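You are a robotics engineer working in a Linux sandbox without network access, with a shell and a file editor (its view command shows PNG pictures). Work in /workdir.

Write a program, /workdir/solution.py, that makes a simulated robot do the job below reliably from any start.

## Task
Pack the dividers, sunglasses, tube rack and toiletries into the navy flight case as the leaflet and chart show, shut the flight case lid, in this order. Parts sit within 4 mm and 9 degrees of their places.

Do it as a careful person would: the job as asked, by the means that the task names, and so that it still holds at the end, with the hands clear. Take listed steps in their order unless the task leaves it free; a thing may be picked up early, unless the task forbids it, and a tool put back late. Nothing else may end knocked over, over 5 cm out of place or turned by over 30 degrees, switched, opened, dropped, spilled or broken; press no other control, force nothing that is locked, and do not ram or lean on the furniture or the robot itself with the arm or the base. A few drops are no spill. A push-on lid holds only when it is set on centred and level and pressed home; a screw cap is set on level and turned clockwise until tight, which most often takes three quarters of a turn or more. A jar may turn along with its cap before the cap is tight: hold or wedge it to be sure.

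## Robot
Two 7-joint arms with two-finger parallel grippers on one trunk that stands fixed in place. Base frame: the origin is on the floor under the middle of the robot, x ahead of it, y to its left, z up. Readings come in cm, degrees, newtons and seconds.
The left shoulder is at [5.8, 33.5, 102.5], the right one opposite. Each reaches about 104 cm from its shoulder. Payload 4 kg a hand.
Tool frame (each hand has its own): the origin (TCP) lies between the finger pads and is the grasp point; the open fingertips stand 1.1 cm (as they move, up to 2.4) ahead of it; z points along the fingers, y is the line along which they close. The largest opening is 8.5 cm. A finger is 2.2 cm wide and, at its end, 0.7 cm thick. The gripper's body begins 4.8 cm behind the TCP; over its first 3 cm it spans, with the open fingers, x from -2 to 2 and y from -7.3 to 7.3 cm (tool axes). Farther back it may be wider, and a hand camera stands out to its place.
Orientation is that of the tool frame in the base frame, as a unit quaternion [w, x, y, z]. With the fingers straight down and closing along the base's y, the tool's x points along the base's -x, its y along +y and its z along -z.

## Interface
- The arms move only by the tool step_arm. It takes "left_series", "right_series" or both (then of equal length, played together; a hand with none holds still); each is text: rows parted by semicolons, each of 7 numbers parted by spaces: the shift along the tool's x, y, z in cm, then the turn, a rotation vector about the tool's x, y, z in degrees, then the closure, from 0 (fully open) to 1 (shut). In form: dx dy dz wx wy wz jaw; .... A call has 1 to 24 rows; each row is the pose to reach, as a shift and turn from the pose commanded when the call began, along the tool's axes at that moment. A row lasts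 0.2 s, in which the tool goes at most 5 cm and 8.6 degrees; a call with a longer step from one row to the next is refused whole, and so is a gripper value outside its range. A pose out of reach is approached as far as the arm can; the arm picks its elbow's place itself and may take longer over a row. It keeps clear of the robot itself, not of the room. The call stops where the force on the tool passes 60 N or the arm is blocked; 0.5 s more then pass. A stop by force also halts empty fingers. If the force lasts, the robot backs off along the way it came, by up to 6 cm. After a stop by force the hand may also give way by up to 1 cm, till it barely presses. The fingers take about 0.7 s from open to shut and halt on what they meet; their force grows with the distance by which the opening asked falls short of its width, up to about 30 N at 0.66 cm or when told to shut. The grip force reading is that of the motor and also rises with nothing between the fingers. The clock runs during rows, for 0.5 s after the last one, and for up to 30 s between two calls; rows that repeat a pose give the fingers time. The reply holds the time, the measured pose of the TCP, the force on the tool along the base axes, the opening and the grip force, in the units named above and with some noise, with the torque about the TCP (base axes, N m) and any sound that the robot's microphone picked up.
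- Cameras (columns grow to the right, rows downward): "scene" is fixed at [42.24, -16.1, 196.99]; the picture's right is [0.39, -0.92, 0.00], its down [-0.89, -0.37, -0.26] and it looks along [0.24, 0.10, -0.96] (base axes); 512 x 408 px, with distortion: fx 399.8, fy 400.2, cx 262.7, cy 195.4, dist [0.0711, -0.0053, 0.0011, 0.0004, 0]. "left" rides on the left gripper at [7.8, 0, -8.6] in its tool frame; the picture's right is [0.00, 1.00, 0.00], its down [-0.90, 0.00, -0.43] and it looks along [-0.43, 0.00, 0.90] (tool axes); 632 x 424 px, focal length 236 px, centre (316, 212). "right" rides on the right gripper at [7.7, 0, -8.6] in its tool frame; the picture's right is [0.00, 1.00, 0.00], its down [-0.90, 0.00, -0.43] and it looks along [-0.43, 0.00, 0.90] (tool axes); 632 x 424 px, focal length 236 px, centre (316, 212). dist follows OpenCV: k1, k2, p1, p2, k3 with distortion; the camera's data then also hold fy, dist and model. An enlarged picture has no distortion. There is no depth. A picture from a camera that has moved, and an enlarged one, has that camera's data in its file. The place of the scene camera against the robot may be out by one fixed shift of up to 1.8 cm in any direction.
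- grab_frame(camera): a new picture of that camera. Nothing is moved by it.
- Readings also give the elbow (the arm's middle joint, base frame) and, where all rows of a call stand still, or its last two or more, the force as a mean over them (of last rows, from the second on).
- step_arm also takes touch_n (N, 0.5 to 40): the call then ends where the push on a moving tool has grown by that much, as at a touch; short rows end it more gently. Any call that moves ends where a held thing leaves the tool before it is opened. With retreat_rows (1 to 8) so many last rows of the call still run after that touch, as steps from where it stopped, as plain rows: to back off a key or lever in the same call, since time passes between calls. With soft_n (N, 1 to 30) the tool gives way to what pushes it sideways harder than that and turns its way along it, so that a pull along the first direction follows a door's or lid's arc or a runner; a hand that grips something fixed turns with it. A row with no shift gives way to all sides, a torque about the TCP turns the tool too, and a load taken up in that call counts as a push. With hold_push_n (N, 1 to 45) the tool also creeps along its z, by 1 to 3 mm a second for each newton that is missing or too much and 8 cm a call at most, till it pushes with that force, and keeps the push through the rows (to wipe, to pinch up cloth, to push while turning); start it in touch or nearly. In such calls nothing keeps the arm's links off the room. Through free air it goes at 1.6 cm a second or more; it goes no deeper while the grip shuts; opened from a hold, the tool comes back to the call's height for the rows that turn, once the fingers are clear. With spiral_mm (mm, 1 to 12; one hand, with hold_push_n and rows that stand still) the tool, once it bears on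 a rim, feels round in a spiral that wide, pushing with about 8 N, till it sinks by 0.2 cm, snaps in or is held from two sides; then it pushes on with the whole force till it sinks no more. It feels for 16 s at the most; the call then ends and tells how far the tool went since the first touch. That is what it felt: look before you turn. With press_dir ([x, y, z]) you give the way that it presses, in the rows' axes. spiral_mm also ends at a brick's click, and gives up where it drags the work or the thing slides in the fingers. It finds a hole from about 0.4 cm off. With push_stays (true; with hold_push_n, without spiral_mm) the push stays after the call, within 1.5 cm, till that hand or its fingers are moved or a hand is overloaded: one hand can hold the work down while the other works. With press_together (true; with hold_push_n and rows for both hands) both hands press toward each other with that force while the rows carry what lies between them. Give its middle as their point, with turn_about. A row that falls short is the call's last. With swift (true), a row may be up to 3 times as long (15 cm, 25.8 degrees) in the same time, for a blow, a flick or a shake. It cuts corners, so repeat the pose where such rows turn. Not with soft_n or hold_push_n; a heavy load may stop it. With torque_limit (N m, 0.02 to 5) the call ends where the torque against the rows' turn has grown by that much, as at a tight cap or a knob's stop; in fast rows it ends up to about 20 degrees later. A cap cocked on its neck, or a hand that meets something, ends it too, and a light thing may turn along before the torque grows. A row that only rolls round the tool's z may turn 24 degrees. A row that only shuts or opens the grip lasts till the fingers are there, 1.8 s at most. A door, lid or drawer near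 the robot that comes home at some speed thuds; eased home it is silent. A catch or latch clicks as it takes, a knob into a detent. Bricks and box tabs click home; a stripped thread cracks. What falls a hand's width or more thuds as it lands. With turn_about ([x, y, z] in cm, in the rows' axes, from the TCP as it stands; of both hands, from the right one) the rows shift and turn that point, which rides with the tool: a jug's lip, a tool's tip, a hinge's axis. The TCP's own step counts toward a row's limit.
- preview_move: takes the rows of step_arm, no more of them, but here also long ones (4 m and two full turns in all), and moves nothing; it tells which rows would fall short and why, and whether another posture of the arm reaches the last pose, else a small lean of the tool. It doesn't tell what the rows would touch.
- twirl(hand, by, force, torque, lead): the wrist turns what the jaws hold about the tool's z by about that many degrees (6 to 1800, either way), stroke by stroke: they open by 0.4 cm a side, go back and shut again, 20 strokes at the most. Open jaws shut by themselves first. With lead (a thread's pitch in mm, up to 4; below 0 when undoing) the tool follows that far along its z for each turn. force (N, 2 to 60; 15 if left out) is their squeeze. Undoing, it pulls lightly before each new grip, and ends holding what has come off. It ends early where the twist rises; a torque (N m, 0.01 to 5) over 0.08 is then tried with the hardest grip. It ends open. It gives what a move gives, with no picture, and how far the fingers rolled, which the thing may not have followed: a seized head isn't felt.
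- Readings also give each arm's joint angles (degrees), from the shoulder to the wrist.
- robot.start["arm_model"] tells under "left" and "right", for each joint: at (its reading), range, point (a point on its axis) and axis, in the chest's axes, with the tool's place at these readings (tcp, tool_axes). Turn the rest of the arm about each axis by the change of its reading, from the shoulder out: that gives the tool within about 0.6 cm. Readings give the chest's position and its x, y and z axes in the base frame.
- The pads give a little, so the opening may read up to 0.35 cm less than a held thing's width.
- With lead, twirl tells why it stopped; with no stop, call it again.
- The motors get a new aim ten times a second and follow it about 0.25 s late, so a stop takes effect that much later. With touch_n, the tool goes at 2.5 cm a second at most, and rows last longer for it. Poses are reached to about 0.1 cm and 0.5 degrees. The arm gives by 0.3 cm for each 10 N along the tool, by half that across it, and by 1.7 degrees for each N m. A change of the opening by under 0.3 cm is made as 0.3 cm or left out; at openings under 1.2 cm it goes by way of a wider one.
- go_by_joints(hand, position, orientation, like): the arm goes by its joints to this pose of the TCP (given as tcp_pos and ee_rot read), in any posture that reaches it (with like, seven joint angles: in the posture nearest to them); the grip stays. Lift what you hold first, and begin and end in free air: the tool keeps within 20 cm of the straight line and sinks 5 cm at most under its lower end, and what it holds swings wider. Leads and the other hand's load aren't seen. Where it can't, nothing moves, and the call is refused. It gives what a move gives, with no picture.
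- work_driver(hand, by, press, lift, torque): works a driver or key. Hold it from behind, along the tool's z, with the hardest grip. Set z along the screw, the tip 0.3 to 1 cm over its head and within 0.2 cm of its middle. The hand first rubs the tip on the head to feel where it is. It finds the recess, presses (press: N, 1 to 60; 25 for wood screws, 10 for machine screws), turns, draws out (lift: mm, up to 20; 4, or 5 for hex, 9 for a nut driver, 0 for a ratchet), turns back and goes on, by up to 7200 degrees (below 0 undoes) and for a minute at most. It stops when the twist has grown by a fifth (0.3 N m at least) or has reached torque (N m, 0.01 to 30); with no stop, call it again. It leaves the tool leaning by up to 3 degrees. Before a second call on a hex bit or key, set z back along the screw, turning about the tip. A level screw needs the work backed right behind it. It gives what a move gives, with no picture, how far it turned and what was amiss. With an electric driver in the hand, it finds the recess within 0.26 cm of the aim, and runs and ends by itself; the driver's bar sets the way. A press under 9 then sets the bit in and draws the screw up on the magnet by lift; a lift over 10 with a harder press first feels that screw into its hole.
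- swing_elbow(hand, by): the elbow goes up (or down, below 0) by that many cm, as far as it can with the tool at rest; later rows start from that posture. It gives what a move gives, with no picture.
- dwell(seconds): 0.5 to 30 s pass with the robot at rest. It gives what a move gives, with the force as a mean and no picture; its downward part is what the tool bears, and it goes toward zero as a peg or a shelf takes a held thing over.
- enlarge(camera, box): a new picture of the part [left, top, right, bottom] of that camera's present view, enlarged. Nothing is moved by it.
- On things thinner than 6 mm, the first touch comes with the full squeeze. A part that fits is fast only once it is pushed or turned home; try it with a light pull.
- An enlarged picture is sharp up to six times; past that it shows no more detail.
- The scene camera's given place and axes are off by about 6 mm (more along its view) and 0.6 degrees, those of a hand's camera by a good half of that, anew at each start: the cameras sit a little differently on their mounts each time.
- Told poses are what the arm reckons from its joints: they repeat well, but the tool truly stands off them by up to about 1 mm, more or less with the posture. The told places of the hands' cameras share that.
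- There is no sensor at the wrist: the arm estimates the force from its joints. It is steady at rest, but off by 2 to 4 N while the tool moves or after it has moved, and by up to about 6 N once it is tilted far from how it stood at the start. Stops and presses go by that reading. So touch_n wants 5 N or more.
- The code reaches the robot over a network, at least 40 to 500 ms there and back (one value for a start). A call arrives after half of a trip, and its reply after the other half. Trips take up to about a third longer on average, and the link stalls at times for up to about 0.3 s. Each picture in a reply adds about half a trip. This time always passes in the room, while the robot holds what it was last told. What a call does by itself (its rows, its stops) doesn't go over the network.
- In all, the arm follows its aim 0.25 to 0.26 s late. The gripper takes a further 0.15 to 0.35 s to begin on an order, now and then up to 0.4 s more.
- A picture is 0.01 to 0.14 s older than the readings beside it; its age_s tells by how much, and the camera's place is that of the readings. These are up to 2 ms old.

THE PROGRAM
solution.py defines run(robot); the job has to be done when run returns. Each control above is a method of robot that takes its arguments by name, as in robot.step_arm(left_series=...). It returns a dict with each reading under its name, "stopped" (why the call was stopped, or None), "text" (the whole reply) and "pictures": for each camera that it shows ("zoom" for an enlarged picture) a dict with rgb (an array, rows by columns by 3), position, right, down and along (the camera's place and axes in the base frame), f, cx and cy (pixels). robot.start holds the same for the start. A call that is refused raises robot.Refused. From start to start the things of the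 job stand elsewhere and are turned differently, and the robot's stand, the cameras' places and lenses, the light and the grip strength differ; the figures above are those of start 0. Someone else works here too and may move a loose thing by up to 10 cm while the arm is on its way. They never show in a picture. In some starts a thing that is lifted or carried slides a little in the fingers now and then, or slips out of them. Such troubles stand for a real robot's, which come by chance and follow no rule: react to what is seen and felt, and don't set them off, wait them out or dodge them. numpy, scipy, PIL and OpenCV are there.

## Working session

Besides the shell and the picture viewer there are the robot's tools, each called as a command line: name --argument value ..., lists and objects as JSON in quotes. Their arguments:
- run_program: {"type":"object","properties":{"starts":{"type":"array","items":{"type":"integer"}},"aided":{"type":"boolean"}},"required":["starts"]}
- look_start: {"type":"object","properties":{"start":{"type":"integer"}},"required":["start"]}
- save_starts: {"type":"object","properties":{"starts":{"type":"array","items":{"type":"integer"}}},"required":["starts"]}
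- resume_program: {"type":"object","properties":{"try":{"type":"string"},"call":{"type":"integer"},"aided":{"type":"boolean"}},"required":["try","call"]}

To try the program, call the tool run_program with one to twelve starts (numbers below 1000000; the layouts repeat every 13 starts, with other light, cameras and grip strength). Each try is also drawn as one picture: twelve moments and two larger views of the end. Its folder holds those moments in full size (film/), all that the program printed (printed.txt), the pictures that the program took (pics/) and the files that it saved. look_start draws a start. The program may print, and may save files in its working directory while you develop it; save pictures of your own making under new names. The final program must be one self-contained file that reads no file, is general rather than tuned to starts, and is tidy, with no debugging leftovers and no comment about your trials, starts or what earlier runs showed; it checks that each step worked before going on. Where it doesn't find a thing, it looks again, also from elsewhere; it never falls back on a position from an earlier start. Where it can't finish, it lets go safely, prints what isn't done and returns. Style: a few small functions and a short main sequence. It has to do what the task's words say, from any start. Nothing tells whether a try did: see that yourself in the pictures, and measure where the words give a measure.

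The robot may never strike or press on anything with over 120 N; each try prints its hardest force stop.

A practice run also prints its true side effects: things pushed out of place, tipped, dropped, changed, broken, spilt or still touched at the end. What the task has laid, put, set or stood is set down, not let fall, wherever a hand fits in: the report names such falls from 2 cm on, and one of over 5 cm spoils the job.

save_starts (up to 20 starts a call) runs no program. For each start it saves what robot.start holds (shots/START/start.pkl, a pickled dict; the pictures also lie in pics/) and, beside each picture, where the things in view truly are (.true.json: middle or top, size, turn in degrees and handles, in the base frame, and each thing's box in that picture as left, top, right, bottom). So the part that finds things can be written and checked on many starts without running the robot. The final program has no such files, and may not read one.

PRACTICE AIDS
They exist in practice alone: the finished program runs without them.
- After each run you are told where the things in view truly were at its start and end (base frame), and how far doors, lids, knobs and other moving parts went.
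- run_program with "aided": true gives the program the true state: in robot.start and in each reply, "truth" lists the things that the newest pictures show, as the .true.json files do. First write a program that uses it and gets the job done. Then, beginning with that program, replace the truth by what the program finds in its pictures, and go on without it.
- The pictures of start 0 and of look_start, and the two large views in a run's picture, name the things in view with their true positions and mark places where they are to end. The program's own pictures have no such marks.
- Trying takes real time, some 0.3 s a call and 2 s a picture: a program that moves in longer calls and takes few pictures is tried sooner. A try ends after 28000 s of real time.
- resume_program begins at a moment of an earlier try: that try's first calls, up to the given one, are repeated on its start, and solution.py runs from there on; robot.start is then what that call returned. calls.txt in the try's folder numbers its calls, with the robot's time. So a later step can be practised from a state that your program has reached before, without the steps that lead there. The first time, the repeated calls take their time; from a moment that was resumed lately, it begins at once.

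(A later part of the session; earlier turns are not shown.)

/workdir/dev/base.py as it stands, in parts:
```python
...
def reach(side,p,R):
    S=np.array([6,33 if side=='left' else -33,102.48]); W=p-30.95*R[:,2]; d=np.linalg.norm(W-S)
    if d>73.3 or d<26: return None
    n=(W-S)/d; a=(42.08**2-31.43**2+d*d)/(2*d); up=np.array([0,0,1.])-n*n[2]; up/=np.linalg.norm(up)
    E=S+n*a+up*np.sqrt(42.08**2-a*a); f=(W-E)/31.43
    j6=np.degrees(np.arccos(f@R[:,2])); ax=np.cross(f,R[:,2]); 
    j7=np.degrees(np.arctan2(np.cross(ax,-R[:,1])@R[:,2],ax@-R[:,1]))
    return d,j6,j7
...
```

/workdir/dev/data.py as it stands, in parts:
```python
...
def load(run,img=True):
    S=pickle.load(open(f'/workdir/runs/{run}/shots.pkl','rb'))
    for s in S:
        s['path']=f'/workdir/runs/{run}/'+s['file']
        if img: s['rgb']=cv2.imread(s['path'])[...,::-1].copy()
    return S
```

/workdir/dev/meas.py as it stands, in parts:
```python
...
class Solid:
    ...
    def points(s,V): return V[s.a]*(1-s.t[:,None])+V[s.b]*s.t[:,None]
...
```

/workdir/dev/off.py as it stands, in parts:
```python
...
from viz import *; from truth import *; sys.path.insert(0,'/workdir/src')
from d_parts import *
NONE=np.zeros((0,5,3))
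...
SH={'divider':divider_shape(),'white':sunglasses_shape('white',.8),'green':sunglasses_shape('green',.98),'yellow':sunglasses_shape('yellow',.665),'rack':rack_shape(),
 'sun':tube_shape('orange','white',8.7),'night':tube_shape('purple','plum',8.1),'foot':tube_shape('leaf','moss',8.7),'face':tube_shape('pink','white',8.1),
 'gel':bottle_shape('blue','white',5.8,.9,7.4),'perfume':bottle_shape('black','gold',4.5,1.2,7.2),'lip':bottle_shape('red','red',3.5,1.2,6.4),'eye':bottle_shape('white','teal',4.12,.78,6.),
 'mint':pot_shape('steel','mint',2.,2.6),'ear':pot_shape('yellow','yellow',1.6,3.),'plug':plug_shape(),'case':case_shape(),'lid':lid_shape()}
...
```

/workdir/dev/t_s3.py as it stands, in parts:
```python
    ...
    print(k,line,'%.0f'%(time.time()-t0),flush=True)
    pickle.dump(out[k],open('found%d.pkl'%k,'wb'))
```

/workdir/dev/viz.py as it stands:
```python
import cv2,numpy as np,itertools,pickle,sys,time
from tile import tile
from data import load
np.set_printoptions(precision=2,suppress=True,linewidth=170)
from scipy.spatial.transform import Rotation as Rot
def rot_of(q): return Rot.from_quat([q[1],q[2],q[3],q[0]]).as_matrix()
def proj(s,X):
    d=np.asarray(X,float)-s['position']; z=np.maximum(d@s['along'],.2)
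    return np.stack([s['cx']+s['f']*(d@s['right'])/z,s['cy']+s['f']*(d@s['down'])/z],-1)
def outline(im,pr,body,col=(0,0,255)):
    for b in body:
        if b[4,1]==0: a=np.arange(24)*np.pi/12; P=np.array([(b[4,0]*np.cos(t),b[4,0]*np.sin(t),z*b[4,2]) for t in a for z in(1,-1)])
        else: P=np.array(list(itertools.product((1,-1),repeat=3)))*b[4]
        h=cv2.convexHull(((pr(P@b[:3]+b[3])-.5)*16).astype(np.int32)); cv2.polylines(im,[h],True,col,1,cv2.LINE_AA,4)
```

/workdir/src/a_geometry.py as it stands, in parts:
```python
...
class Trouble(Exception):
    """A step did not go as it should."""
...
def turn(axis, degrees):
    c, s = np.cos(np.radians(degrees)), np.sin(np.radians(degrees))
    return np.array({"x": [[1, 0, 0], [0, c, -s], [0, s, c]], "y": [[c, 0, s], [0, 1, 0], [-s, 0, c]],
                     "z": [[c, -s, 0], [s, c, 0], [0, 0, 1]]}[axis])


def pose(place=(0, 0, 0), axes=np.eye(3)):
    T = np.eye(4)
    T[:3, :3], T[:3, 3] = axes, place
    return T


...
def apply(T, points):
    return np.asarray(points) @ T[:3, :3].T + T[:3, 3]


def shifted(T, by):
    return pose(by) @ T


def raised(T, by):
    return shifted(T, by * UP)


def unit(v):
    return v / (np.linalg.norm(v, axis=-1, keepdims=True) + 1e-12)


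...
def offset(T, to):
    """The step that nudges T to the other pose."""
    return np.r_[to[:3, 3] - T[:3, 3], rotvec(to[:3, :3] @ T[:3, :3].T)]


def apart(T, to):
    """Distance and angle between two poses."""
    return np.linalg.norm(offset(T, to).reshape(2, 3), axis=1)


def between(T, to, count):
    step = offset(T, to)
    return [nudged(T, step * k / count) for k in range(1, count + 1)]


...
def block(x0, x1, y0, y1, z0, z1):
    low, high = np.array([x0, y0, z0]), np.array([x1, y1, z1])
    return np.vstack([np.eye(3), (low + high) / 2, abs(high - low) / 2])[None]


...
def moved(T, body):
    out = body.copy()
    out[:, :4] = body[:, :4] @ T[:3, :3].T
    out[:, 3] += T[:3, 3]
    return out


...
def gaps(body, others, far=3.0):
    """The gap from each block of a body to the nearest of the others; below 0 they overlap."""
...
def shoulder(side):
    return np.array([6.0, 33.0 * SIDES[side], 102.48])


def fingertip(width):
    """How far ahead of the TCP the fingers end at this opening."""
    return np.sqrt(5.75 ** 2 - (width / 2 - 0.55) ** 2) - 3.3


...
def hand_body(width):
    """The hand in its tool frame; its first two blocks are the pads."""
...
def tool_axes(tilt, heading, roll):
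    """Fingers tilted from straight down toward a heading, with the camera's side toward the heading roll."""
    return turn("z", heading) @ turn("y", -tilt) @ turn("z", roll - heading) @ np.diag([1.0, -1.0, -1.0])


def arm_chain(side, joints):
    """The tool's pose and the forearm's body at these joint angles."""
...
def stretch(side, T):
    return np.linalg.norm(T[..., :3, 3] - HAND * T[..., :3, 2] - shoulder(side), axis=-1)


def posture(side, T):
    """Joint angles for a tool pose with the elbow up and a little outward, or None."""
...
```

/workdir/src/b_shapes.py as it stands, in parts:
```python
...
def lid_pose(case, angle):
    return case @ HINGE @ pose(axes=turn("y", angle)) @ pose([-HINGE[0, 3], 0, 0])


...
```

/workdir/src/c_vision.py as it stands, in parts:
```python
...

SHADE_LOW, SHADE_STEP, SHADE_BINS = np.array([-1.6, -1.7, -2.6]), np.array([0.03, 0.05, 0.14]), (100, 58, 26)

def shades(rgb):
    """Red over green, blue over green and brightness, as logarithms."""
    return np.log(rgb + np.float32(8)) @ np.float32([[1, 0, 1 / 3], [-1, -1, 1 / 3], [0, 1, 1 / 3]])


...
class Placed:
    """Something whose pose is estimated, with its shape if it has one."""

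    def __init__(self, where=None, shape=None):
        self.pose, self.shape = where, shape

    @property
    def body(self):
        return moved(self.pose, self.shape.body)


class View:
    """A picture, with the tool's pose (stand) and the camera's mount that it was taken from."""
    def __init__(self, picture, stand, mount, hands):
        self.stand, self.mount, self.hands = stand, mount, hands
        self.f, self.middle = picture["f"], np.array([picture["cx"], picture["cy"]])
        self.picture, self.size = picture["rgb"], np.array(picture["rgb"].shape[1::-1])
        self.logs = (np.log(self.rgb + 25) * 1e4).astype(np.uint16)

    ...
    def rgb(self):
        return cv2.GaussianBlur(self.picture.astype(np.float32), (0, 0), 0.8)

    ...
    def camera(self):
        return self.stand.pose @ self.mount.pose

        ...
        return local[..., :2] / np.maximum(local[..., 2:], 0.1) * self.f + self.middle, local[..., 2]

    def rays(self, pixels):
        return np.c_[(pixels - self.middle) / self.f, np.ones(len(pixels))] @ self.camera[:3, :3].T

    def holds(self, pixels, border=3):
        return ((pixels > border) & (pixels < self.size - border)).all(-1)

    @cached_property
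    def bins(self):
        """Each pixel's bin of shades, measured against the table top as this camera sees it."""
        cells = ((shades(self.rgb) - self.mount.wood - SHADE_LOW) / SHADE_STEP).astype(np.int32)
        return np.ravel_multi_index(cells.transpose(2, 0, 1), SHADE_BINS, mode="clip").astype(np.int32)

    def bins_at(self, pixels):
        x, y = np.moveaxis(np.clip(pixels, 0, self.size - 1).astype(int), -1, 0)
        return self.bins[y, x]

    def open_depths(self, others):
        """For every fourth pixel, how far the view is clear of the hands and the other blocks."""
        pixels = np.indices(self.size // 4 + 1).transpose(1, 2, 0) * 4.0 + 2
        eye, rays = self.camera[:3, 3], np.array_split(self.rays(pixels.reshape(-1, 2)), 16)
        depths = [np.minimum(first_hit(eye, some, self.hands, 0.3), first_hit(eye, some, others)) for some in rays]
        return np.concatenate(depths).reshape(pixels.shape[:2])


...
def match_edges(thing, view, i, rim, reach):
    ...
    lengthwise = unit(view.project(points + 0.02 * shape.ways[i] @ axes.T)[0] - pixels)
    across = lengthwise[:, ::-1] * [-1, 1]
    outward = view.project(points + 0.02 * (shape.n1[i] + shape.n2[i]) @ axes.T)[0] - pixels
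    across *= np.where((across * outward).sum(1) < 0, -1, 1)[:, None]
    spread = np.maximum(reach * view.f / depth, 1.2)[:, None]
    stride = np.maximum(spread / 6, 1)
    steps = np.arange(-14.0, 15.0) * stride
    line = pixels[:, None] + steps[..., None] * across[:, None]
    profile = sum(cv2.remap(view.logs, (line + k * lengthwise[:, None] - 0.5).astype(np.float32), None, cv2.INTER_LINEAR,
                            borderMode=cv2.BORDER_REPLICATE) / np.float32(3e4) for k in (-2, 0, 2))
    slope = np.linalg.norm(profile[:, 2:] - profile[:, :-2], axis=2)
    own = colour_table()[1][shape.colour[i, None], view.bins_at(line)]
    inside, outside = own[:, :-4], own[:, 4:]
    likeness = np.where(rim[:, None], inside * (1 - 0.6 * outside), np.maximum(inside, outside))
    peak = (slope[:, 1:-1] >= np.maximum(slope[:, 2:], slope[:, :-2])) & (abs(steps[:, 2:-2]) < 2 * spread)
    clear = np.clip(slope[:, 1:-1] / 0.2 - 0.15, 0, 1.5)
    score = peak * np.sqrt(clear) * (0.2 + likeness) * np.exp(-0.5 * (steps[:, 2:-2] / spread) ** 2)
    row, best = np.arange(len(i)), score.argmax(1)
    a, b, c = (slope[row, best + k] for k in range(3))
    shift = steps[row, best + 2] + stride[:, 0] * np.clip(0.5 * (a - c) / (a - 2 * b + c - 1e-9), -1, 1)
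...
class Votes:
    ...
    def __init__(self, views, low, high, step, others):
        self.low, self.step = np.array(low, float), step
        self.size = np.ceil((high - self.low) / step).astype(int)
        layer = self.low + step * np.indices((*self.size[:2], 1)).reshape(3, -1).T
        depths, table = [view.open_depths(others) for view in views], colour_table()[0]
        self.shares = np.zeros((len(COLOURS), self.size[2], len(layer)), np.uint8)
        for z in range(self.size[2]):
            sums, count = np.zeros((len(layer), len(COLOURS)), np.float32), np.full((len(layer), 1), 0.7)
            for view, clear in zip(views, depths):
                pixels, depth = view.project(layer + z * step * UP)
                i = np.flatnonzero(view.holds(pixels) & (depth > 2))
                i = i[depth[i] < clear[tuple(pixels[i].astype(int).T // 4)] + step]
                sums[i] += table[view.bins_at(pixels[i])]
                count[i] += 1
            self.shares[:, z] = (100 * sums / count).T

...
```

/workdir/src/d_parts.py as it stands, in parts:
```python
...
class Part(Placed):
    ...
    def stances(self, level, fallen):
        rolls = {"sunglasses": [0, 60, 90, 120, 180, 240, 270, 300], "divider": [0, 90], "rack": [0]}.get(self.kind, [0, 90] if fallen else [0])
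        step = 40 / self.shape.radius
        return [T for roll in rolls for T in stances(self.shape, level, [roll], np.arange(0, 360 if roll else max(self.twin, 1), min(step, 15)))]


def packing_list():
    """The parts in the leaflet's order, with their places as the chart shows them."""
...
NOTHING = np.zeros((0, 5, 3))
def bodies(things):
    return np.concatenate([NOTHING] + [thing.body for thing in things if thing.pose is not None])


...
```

```bash
cd /workdir/src; python - <<'E'
s=open('c_vision.py').read()
a=s.index('        self.picture, self.size'); b=s.index('    @property\n    def camera')
s=s[:a]+'''        self.rgb, self.size = cv2.GaussianBlur(picture["rgb"], (0, 0), 0.8), np.array(picture["rgb"].shape[1::-1])

'''+s[b:]
a=s.index('    @cached_property\n    def bins'); b=s.index('    def open_depths')
s=s[:a]+'''    def bins(self, rgb):
        """The bins of these colours' shades, measured against the table top as this camera sees it."""
        cells = ((shades(rgb) - self.mount.wood - SHADE_LOW) / SHADE_STEP).astype(np.int32)
        return np.ravel_multi_index(np.moveaxis(cells, -1, 0), SHADE_BINS, mode="clip")

'''+s[b:]
s=s.replace('''    profile = sum(cv2.remap(view.logs, (line + k * lengthwise[:, None] - 0.5).astype(np.float32), None, cv2.INTER_LINEAR,
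                            borderMode=cv2.BORDER_REPLICATE) / np.float32(3e4) for k in (-2, 0, 2))
''','''    rgb = sum(cv2.remap(view.rgb, (line + k * lengthwise[:, None] - 0.5).astype(np.float32), None, cv2.INTER_LINEAR,
                        borderMode=cv2.BORDER_REPLICATE) / np.float32(3) for k in (-2, 0, 2))
    profile = np.log(rgb + 25)
''').replace("view.bins_at(line)","view.bins(rgb)")
s=s.replace("sums[i] += table[view.bins_at(pixels[i])]","sums[i] += table[view.bins(view.rgb[tuple(pixels[i].astype(int).T[::-1])])]")
s=s.replace("np.array([-1.6, -1.7, -2.6]), np.array([0.03, 0.05, 0.14])","np.float32([-1.6, -1.7, -2.6]), np.float32([0.03, 0.05, 0.14])")
open('c_vision.py','w').write(s)
E
cat > e_arm.py <<'E'
from d_parts import *
# ---------------------------------------------------------------- the arms


def clearance(side, tool, width, obstacles, load=NOTHING):
    """The least gap between the obstacles and the hand with its forearm and load; -9 out of reach."""
    joints = posture(side, tool)
    if joints is None:
        return -9.0
    body = moved(tool, np.concatenate([hand_body(width), load]))
    return min(gaps(body, obstacles).min(), gaps(arm_chain(side, joints)[1], obstacles).min() - 0.7)


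def lifted(side, tool, by):
    """The tool raised, and drawn in toward the shoulder as far as its reach demands."""
    tool = raised(tool, by)
    inward = unit((shoulder(side) - tool[:3, 3]) * [1, 1, 0])
    while stretch(side, tool) > 72.5:
        tool = shifted(tool, 0.25 * inward)
    return tool


class Arm:
    """One arm with its camera. Its load is the part that it holds, and hold is that part's pose in the tool frame."""

    def __init__(self, robot, side, readings):
        self.robot, self.side, self.readings = robot, side, readings
        self.mount, self.bias = Placed(CAMERA), np.eye(4)
        self.opening, self.load, self.hold = JAWS, None, None

    def read(self, name):
        return np.array(self.readings[f"{self.side}_{name}"], float)

    def call(self, control, **arguments):
        reply = getattr(self.robot, control)(**arguments)
        self.readings.update(reply)
        return reply

    @property
    def tool(self):
        return self.bias @ pose(self.read("tcp_pos"), Rotation.from_quat(np.roll(self.read("ee_rot"), -1)).as_matrix())

    @property
    def width(self):
        return round(float(np.clip(self.read("width"), 0, JAWS)), 1)

    @property
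    def cargo(self):
        """The load's body in the tool frame."""
        return moved(self.hold, self.load.shape.body) if self.load else NOTHING

    @property
    def body(self):
        return np.concatenate([moved(self.tool, hand_body(self.width)), arm_chain(self.side, self.read("joint angles"))[1]])

    def play(self, poses, **options):
        """One call through these poses; tells whether it ran to its end."""
        steps = [offset(np.eye(4), inv(self.tool) @ T) for T in poses]
        rows = ";".join(" ".join(f"{value:.3f}" for value in (*step, 1 - self.opening / JAWS)) for step in steps)
        return not self.call("step_arm", **{f"{self.side}_series": rows}, **options)["stopped"]

    def move(self, target, stride=2.0, **options):
        """Goes straight to a pose; tells whether nothing stopped it."""
        while True:
            count = int(np.ceil(max(apart(self.tool, target) / [stride, min(3 * stride, 7)]) + 1e-6))
            ran = self.play(between(self.tool, target, count)[:24], **options)
            if count <= 24 or not ran:
                return ran

    def set_jaws(self, opening):
        self.opening = float(np.clip(opening, 0, JAWS))
        self.play([self.tool])

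    def swing_gap(self, start, end, obstacles):
        """The least gap to the obstacles while the joints go from one posture to another."""
        body, least = np.concatenate([hand_body(self.width), self.cargo]), 3.0
        for joints in np.linspace(start, end, 2 + int(abs(end - start) @ [1.2, 1.2, 1, 1, 0.6, 0.6, 0.2] / 3))[::-1]:
            tool, forearm = arm_chain(self.side, joints)
            least = min(least, gaps(np.concatenate([moved(tool, body), forearm]), obstacles).min())
            if least < 0:
                break
        return least

    def routes(self, target, obstacles, waypoints):
        """Lists of postures that lead to a tool pose clear of the obstacles, shortest first."""
        start, end = self.read("joint angles"), posture(self.side, target)
        if end is None:
            raise Trouble(f"the {self.side} arm cannot reach there")
        wanted = min(1.5, 0.7 * self.swing_gap(start, start, obstacles), 0.7 * self.swing_gap(end, end, obstacles))
        firsts = [lifted(self.side, self.tool, by) for by in (5, 12)] + [self.tool @ pose(-10 * UP)]
        lasts = [lifted(self.side, target, by) for by in (5, 12)] + [target @ pose(-10 * UP)]
        choices = [[None] + [posture(self.side, T) for T in poses] for poses in (firsts, waypoints, lasts)]
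        routes = {tuple(tuple(q) for q in (start, *vias, end) if q is not None) for vias in itertools.product(*choices)}
        clear = lru_cache(None)(lambda a, b: self.swing_gap(np.array(a), np.array(b), obstacles) >= wanted)
        for route in sorted(routes, key=lambda route: (abs(np.diff(route, axis=0)).max(1) + 25).sum()):
            if all(clear(a, b) for a, b in zip(route, route[1:])):
                yield np.array(route)

    def travel(self, target, obstacles, waypoints):
        """Goes by the joints to a tool pose in free air."""
        self.bias = np.eye(4)
        for attempt in range(4):
            route = next(itertools.islice(self.routes(target, obstacles, waypoints), attempt, None), None)
            if route is None:
                break
            legs = [q for a, b in zip(route, route[1:]) for q in np.linspace(a, b, 2 + int(abs(b - a).max() / 60))[1:]]
            try:
                for k, joints in enumerate(legs, 1):
                    T = target if k == len(legs) else arm_chain(self.side, joints)[0]
                    orientation = np.roll(Rotation.from_matrix(T[:3, :3]).as_quat(), 1)
                    reply = self.call("go_by_joints", hand=self.side, position=T[:3, 3].tolist(), orientation=orientation.tolist(), like=joints.tolist())
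                    if reply["stopped"]:
                        raise Trouble(f"the {self.side} arm was stopped on its way: {reply['stopped']}")
                return
            except self.robot.Refused as e:
                note('refused',e)
                continue
        raise Trouble(f"the {self.side} arm finds no clear way")

    def pictures(self, boxes, others):
        """Views of these parts of the camera's field, all from one stand."""
        stand, hands = Placed(self.tool), np.concatenate([self.body[:12], others])
        shots = [self.call("enlarge", camera=self.side, box=[float(edge) for edge in box])["pictures"]["zoom"] for box in boxes]
        return [View(shot, stand, self.mount, hands) for shot in shots]

    def frame(self, points):
        """The part of the camera's field that holds these points."""
        local = apply(inv(self.tool @ self.mount.pose), points)
        pixels = np.clip(local[:, :2] / np.maximum(local[:, 2:], 1) * FOCAL + FIELD / 2, 0, FIELD)
        half = FIELD / 2 * np.clip(((np.ptp(pixels, axis=0) + 16) / FIELD).max(), 1 / 6, 1)
        middle = np.clip((pixels.min(0) + pixels.max(0)) / 2, half, FIELD - half)
        return np.r_[middle - half, middle + half]
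FOCAL, FIELD = 236.0, np.array([632.0, 424.0])
def note(*a): print(*[np.round(x,2) if isinstance(x,(np.ndarray,float,np.floating)) else x for x in a],flush=True)
E
cat > f_plan.py <<'E'
from e_arm import *
# ---------------------------------------------------------------- planning

NEVER = float("inf")


class Grip:
    """A way to hold a part: the tool's pose in the part's frame, the width there, and how poor a hold it is."""

    def __init__(self, tool, width, cost=0.0):
        self.tool, self.width, self.cost = tool, width, cost
        self.point = apply(tool, (fingertip(width) - 0.9) * UP)


def grips(part):
    """Each spot is (cost, middle of the pads' contact, turn of a hand that comes from above and closes along y, width)."""
    top, plain, sideways = part.shape.corners[:, 2].max(), np.eye(3), turn("z", 90)
    lying = [turn("x", 90), turn("x", -90)]
    if part.kind == "divider":
        spots = [(0, (0, 0, 2.0), plain, 1.1)] + [(0.8, (x, 0, 2.4), plain, 1.1) for x in (3, -3)]
        spots += [(1, (x, 0.4 * axes[1, 2], 1.5), axes, 3.0) for x in (0, 4, -4) for axes in lying]
    elif part.kind == "sunglasses":
        spots = [(0.3 * abs(x), (x, -0.025, 3.5), plain, 2.05) for x in (0, 3.2, -3.2)]
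        spots += [(1, (x, y, 2.5), axes, 5.0) for x in (3.39, -3.39) for y, axes in zip((-0.5, 0.0), lying)]
    elif part.kind == "rack":
        spots = [(0, (0, 0, 3.0), plain, 0.72), (0.4, (0, 0, 3.5), plain, 0.72)]
    elif part.kind == "tube":
        spots = [(0, (0, 0, top - 1.6), plain, 1.2), (1.0, (0, 0, top - 3.6), sideways, 2.9), (2.5, (0, 0, 1.2), sideways, 2.4)]
    elif part.kind == "bottle":
        radius, neck = part.shape.body[1, 4, 0], 2 * part.shape.body[0, 4, 2]
        spots = [(0, (0, 0, top - 1.2), plain, 2 * radius)] if radius == 1.2 else [(0, (0, 0, neck - 1.3), plain, 2.4), (0.5, (0, 0, top - 0.6), plain, 2 * radius)]
    else:
        x, y = 2 * part.shape.corners[:, :2].max(0)
        sides = [(plain, y)] + [(sideways, x)] * (part.kind == "plug")
        spots = [(cost, (0, 0, top + 0.9 - bite), axes, width) for cost, bite in ((0, 1.6), (0.3, 1.1), (0.9, 0.7)) for axes, width in sides]
    tilts = (0, 8, 16, 25, 35, 45, 55, 65, 75, 85) if top > 3.7 or part.kind == "divider" else (0, 8, 16, 25, 35, 45)
    return [Grip(pose(point, axes @ tool_axes(tilt, 0, roll)) @ pose((0.9 - fingertip(width)) * UP), round(width, 2), cost)
            for cost, point, axes, width in spots for tilt in sorted({*tilts, *(-t for t in tilts)})
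            for roll in ((0, 180) if part.twin == 360 else (0,))]


def twins(part, T):
    return np.array([T @ pose(axes=turn("z", yaw)) for yaw in range(0, 360, part.twin or 12)])


def strain(side, tools):
    """How awkward tool poses are for an arm."""
    tilt, length = np.degrees(np.arccos(np.clip(-tools[..., 2, 2], -1, 1))), stretch(side, tools)
    return np.where((length < 73.1) & (tilt < 105), (tilt / 50) ** 2 + 0.4 * np.maximum(length - 71, 0), NEVER)


def cheapest(candidates, examine, bound=NEVER):
    """Of candidates (least cost, item) the cheapest, where examine(item, budget) gives (further cost, result)."""
    best = None
    for cost, item in sorted((candidate for candidate in candidates if candidate[0] < bound), key=lambda candidate: candidate[0]):
        if cost >= bound - 0.02:
            break
        further, result = examine(item, bound - cost)
        if cost + further < bound:
            bound, best = cost + further, result
    return (NEVER if best is None else bound), best


def pick_poses(side, part, T, grip):
    """(cost, tool pose) for taking a part from a pose. A long part may be taken askew: it turns to suit the pads."""
    point, yields = apply(T, grip.point), [(0.0, np.eye(3))]
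    if part.kind in ("divider", "sunglasses"):
        upright = grip.width < 2.5
        leans = (0, 6, 12, 18, 24, 30, 36) if upright else (0, 5, 10, 15, 20)
        yields = [(abs(lean) / (8 if upright else 3) + abs(yaw) / 8, turn("z", yaw) @ T[:3, :3] @ turn("x", lean) @ T[:3, :3].T)
                  for lean in {*leans, *(-a for a in leans)} for yaw in ((0,) if upright else (0, 12, -12, 24, -24))]
    tools = np.array([turned @ grip.tool for turned in twins(part, T)])
    point = np.array([apply(turned, grip.point) for turned in twins(part, T)])
    out = []
    for cost, axes in yields:
        askew = tools.copy()
        askew[:, :3, :3], askew[:, :3, 3] = axes @ tools[:, :3, :3], point + (tools[:, :3, 3] - point) @ axes.T
        out += [(cost + extra, tool) for extra, tool in zip(strain(side, askew), askew) if extra < NEVER]
    return out


def pick_gap(side, part, T, grip, tool, obstacles):
    """(cost, (tool pose, opening)) for the way in along the fingers and the first lift."""
    gap = min(clearance(side, tool, grip.width, obstacles), 1.2)
    if gap < 0.1 or posture(side, lifted(side, tool, 3)) is None or clearance(side, tool @ pose(-STAND_OFF * UP), JAWS, obstacles) < -1:
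        return NEVER, None
    own, options = moved(T, part.shape.body), []
    for opening in {round(min(grip.width + extra, JAWS), 1) for extra in (0.9, 1.5, 2.3, 3.5)}:
        hands = np.concatenate([moved(tool @ pose(-back * UP), hand_body(opening)) for back in (0, 2, 4.5, STAND_OFF)])
        options.append((min(gaps(hands, obstacles).min(), gaps(hands, own).min() + 0.3, gap) - 0.01 * opening, opening))
    gap, opening = max(options)
    return (2.5 * (1.2 - gap) ** 2 if gap > 0.1 else NEVER), (tool, opening)
STAND_OFF=7.0


def put_poses(side, part, T, grip, packing):
    """(cost, tool pose) for setting a part down at a pose. In the case it may lean a little, or be let go just short."""
    eases = [(0.0, np.eye(4))]
    if packing and part.kind in ("divider", "sunglasses"):
        eases += [(2 + abs(lean) / 2, pose(UP) @ pose(axes=turn("x", lean)) @ pose(-UP)) for a in ((2,) if part.kind == "divider" else (3, 6)) for lean in (a, -a)]
    elif packing and part.kind in ("plug", "pot"):
        eases += [(short * 2, pose(short * UP)) for short in (0.3, 0.6)]
    tools = np.array([turned @ ease @ grip.tool for _, ease in eases for turned in twins(part, T)])
    costs = np.repeat([cost for cost, _ in eases], len(tools) // len(eases)) + strain(side, tools)
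    return [(cost, tool) for cost, tool in zip(costs, tools) if cost < NEVER]


def put_gap(side, grip, tool, obstacles, entry):
    """(cost, tool pose) for the way down from the height of entry, and out again with the jaws eased."""
    opening = round(grip.width + 0.5, 1)
    gap = clearance(side, tool, opening, obstacles)
    if gap > -0.15:
        gap = min(gap, clearance(side, raised(tool, entry + 0.4), opening, obstacles), clearance(side, lifted(side, tool, entry + 3), opening, obstacles))
    return (4 * max(0.7 - gap, 0) ** 2 if gap > -0.15 else NEVER), tool
E
cd ../dev; sed -i 's/from d_parts import/from f_plan import/' off.py; cat > t_p1.py <<'E'
from off import *
short=['divider']*3+['white','green','yellow','rack','sun','night','foot','face','gel','perfume','lip','eye','plug','ear','mint']
ENTRY={'divider':3.4,'sunglasses':3.4,'rack':3.4,'tube':1.5,'bottle':1.5,'plug':.9,'pot':.9}
G=pickle.load(open('gt.pkl','rb'))
def ang(T): z=T[:3,2]; return 't%d h%d r%d'%(np.degrees(np.arccos(-z[2].clip(-1,1))),np.degrees(np.arctan2(z[1],z[0])),np.degrees(np.arctan2(T[1,0],T[0,0])))
for k in map(int,sys.argv[1:]):
    parts=packing_list(); F=pickle.load(open('found%d.pkl'%k,'rb')); C=Placed(G[k]['case'],SH['case']); L=Placed(lid_pose(C.pose,100),SH['lid'])
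    for p,f in zip(parts,F): p.pose=f[1]
    fixed=np.concatenate([bodies([C,L]),block(0,150,-99,99,50,74)])
    for p,n in zip(parts,short):
        t0=time.time(); goal=(C.pose if p.holder=='case' else parts[6].pose)@p.place; obs=np.concatenate([fixed,bodies([q for q in parts if q is not p])])
        def pick(side,g,b): return cheapest(pick_poses(side,p,p.pose,g),lambda T,_:pick_gap(side,p,p.pose,g,T,obs),b)
        def put(side,g,b): return cheapest(put_poses(side,p,goal,g,True),lambda T,_:put_gap(side,g,T,obs,ENTRY[p.kind]),b)
        low=lambda c:min([x[0] for x in c],default=NEVER)
        cand=[(g.cost+low(pick_poses(s,p,p.pose,g))+low(put_poses(s,p,goal,g,True)),(s,g)) for s in SIDES for g in grips(p)]
        def ex(it,b):
            s,g=it; l1,l2=low(pick_poses(s,p,p.pose,g)),low(put_poses(s,p,goal,g,True))
            c2,r2=put(s,g,b+l2)
            if r2 is None: return NEVER,None
            c1,r1=pick(s,g,b+l1+l2-c2); return c1+c2-l1-l2,(s,g,c1,r1,c2,r2)
        c,r=cheapest(cand,ex)
        if r: print(k,'%8s %5s %.1f'%(n,r[0],c),r[1].point.round(1),r[1].width,'pick %.1f'%r[2],ang(r[3][0]),r[3][1],'| put %.1f'%r[4],ang(r[5]),'%.2f'%clearance(r[0],r[5],round(r[1].width+.5,1),obs),'%.1fs'%(time.time()-t0))
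        else: print(k,n,'NONE','%.1fs'%(time.time()-t0))
        p.pose=goal
E
export OMP_NUM_THREADS=1 OPENBLAS_NUM_THREADS=1; python t_p1.py 0 12
```

```text
0  divider  left 0.1 [0. 0. 2.] 1.1 pick 0.0 t7 h83 r-91 3.4 | put 0.0 t7 h-89 r90 0.80 0.5s
0  divider  left 1.2 [0. 0. 2.] 1.1 pick 1.2 t7 h0 r-91 3.4 | put 0.0 t0 h108 r-89 0.80 0.9s
0  divider  left 0.5 [0. 0. 2.] 1.1 pick 0.0 t0 h52 r103 3.4 | put 0.5 t0 h108 r90 0.35 0.6s
0 white NONE 2.0s
0 green NONE 2.2s
0 yellow NONE 1.0s
0     rack right 0.2 [0. 0. 3.] 0.72 pick 0.2 t7 h-4 r175 4.2 | put 0.0 t7 h0 r-179 1.95 0.1s
0      sun right 0.7 [0.  0.  7.1] 1.2 pick 0.2 t22 h-173 r8 4.7 | put 0.5 t25 h90 r-89 1.69 0.0s
0    night  left 1.7 [0.  0.  6.5] 1.2 pick 0.5 t36 h-66 r114 4.7 | put 1.1 t34 h-89 r90 0.39 0.1s
0     foot right 1.7 [0.  0.  7.1] 1.2 pick 1.2 t35 h-4 r175 3.5 | put 0.5 t35 h90 r-89 0.89 0.0s
0 face NONE 0.1s
0      gel right 0.2 [0.  0.  4.5] 2.4 pick 0.0 t0 h72 r49 5.9 | put 0.2 t0 h108 r144 0.50 0.3s
0  perfume right 0.0 [0. 0. 6.] 2.4 pick 0.0 t0 h-70 r-10 4.7 | put 0.0 t0 h108 r0 1.13 0.1s
0      lip right 0.0 [0.  0.  5.2] 2.4 pick 0.0 t0 h-70 r-20 4.7 | put 0.0 t0 h108 r0 1.33 0.1s
0      eye right 0.5 [0.  0.  5.4] 1.56 pick 0.0 t0 h173 r1 5.1 | put 0.0 t0 h108 r0 1.12 0.3s
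0     plug right 2.8 [0.  0.  3.8] 4.0 pick 0.0 t8 h-23 r-21 6.3 | put 1.9 t8 h90 r90 0.02 0.2s
0      ear  left 0.4 [0.  0.  2.3] 3.2 pick 0.0 t1 h-57 r-4 5.5 | put 0.4 t0 h108 r36 0.39 1.1s
0 mint NONE 1.5s
12  divider  left 0.7 [0. 0. 2.] 1.1 pick 0.1 t15 h-78 r-79 3.4 | put 0.6 t16 h-89 r-89 0.70 0.6s
12  divider  left 0.1 [0. 0. 2.] 1.1 pick 0.0 t8 h99 r-78 3.4 | put 0.0 t8 h-89 r90 0.80 0.6s
12  divider  left 0.5 [0. 0. 2.] 1.1 pick 0.0 t1 h23 r101 3.4 | put 0.5 t0 h-70 r90 0.35 0.6s
12 white NONE 2.1s
12 green NONE 2.2s
12 yellow NONE 0.8s
12     rack right 0.0 [0. 0. 3.] 0.72 pick 0.0 t0 h-100 r1 4.2 | put 0.0 t0 h-70 r0 2.10 0.0s
12      sun right 0.2 [0.  0.  7.1] 1.2 pick 0.1 t15 h62 r-117 4.7 | put 0.1 t15 h89 r-89 1.77 0.0s
12    night right 0.2 [0.  0.  6.5] 1.2 pick 0.0 t0 h-37 r175 4.7 | put 0.2 t0 h-70 r90 0.78 0.0s
12     foot right 0.1 [0.  0.  7.1] 1.2 pick 0.0 t7 h26 r-152 4.7 | put 0.0 t7 h89 r-89 1.15 0.0s
12 face NONE 0.0s
12      gel right 0.2 [0.  0.  4.5] 2.4 pick 0.0 t4 h-159 r9 4.7 | put 0.2 t0 h-70 r144 0.50 0.3s
12  perfume right 0.0 [0. 0. 6.] 2.4 pick 0.0 t0 h-48 r-9 4.7 | put 0.0 t0 h-70 r0 1.13 0.0s
12      lip right 0.0 [0.  0.  5.2] 2.4 pick 0.0 t0 h-33 r18 4.7 | put 0.0 t0 h-70 r0 1.33 0.0s
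12      eye right 0.5 [0.  0.  5.4] 1.56 pick 0.0 t0 h-169 r0 5.1 | put 0.0 t0 h-70 r0 1.12 0.3s
12     plug right 2.2 [0.  0.  3.8] 3.4 pick 0.0 t2 h-120 r43 5.7 | put 1.3 t0 h-70 r0 0.56 0.6s
12      ear  left 0.4 [0.  0.  2.3] 3.2 pick 0.0 t2 h-80 r3 5.5 | put 0.4 t0 h-70 r36 0.39 1.0s
12 mint NONE 2.2s
```

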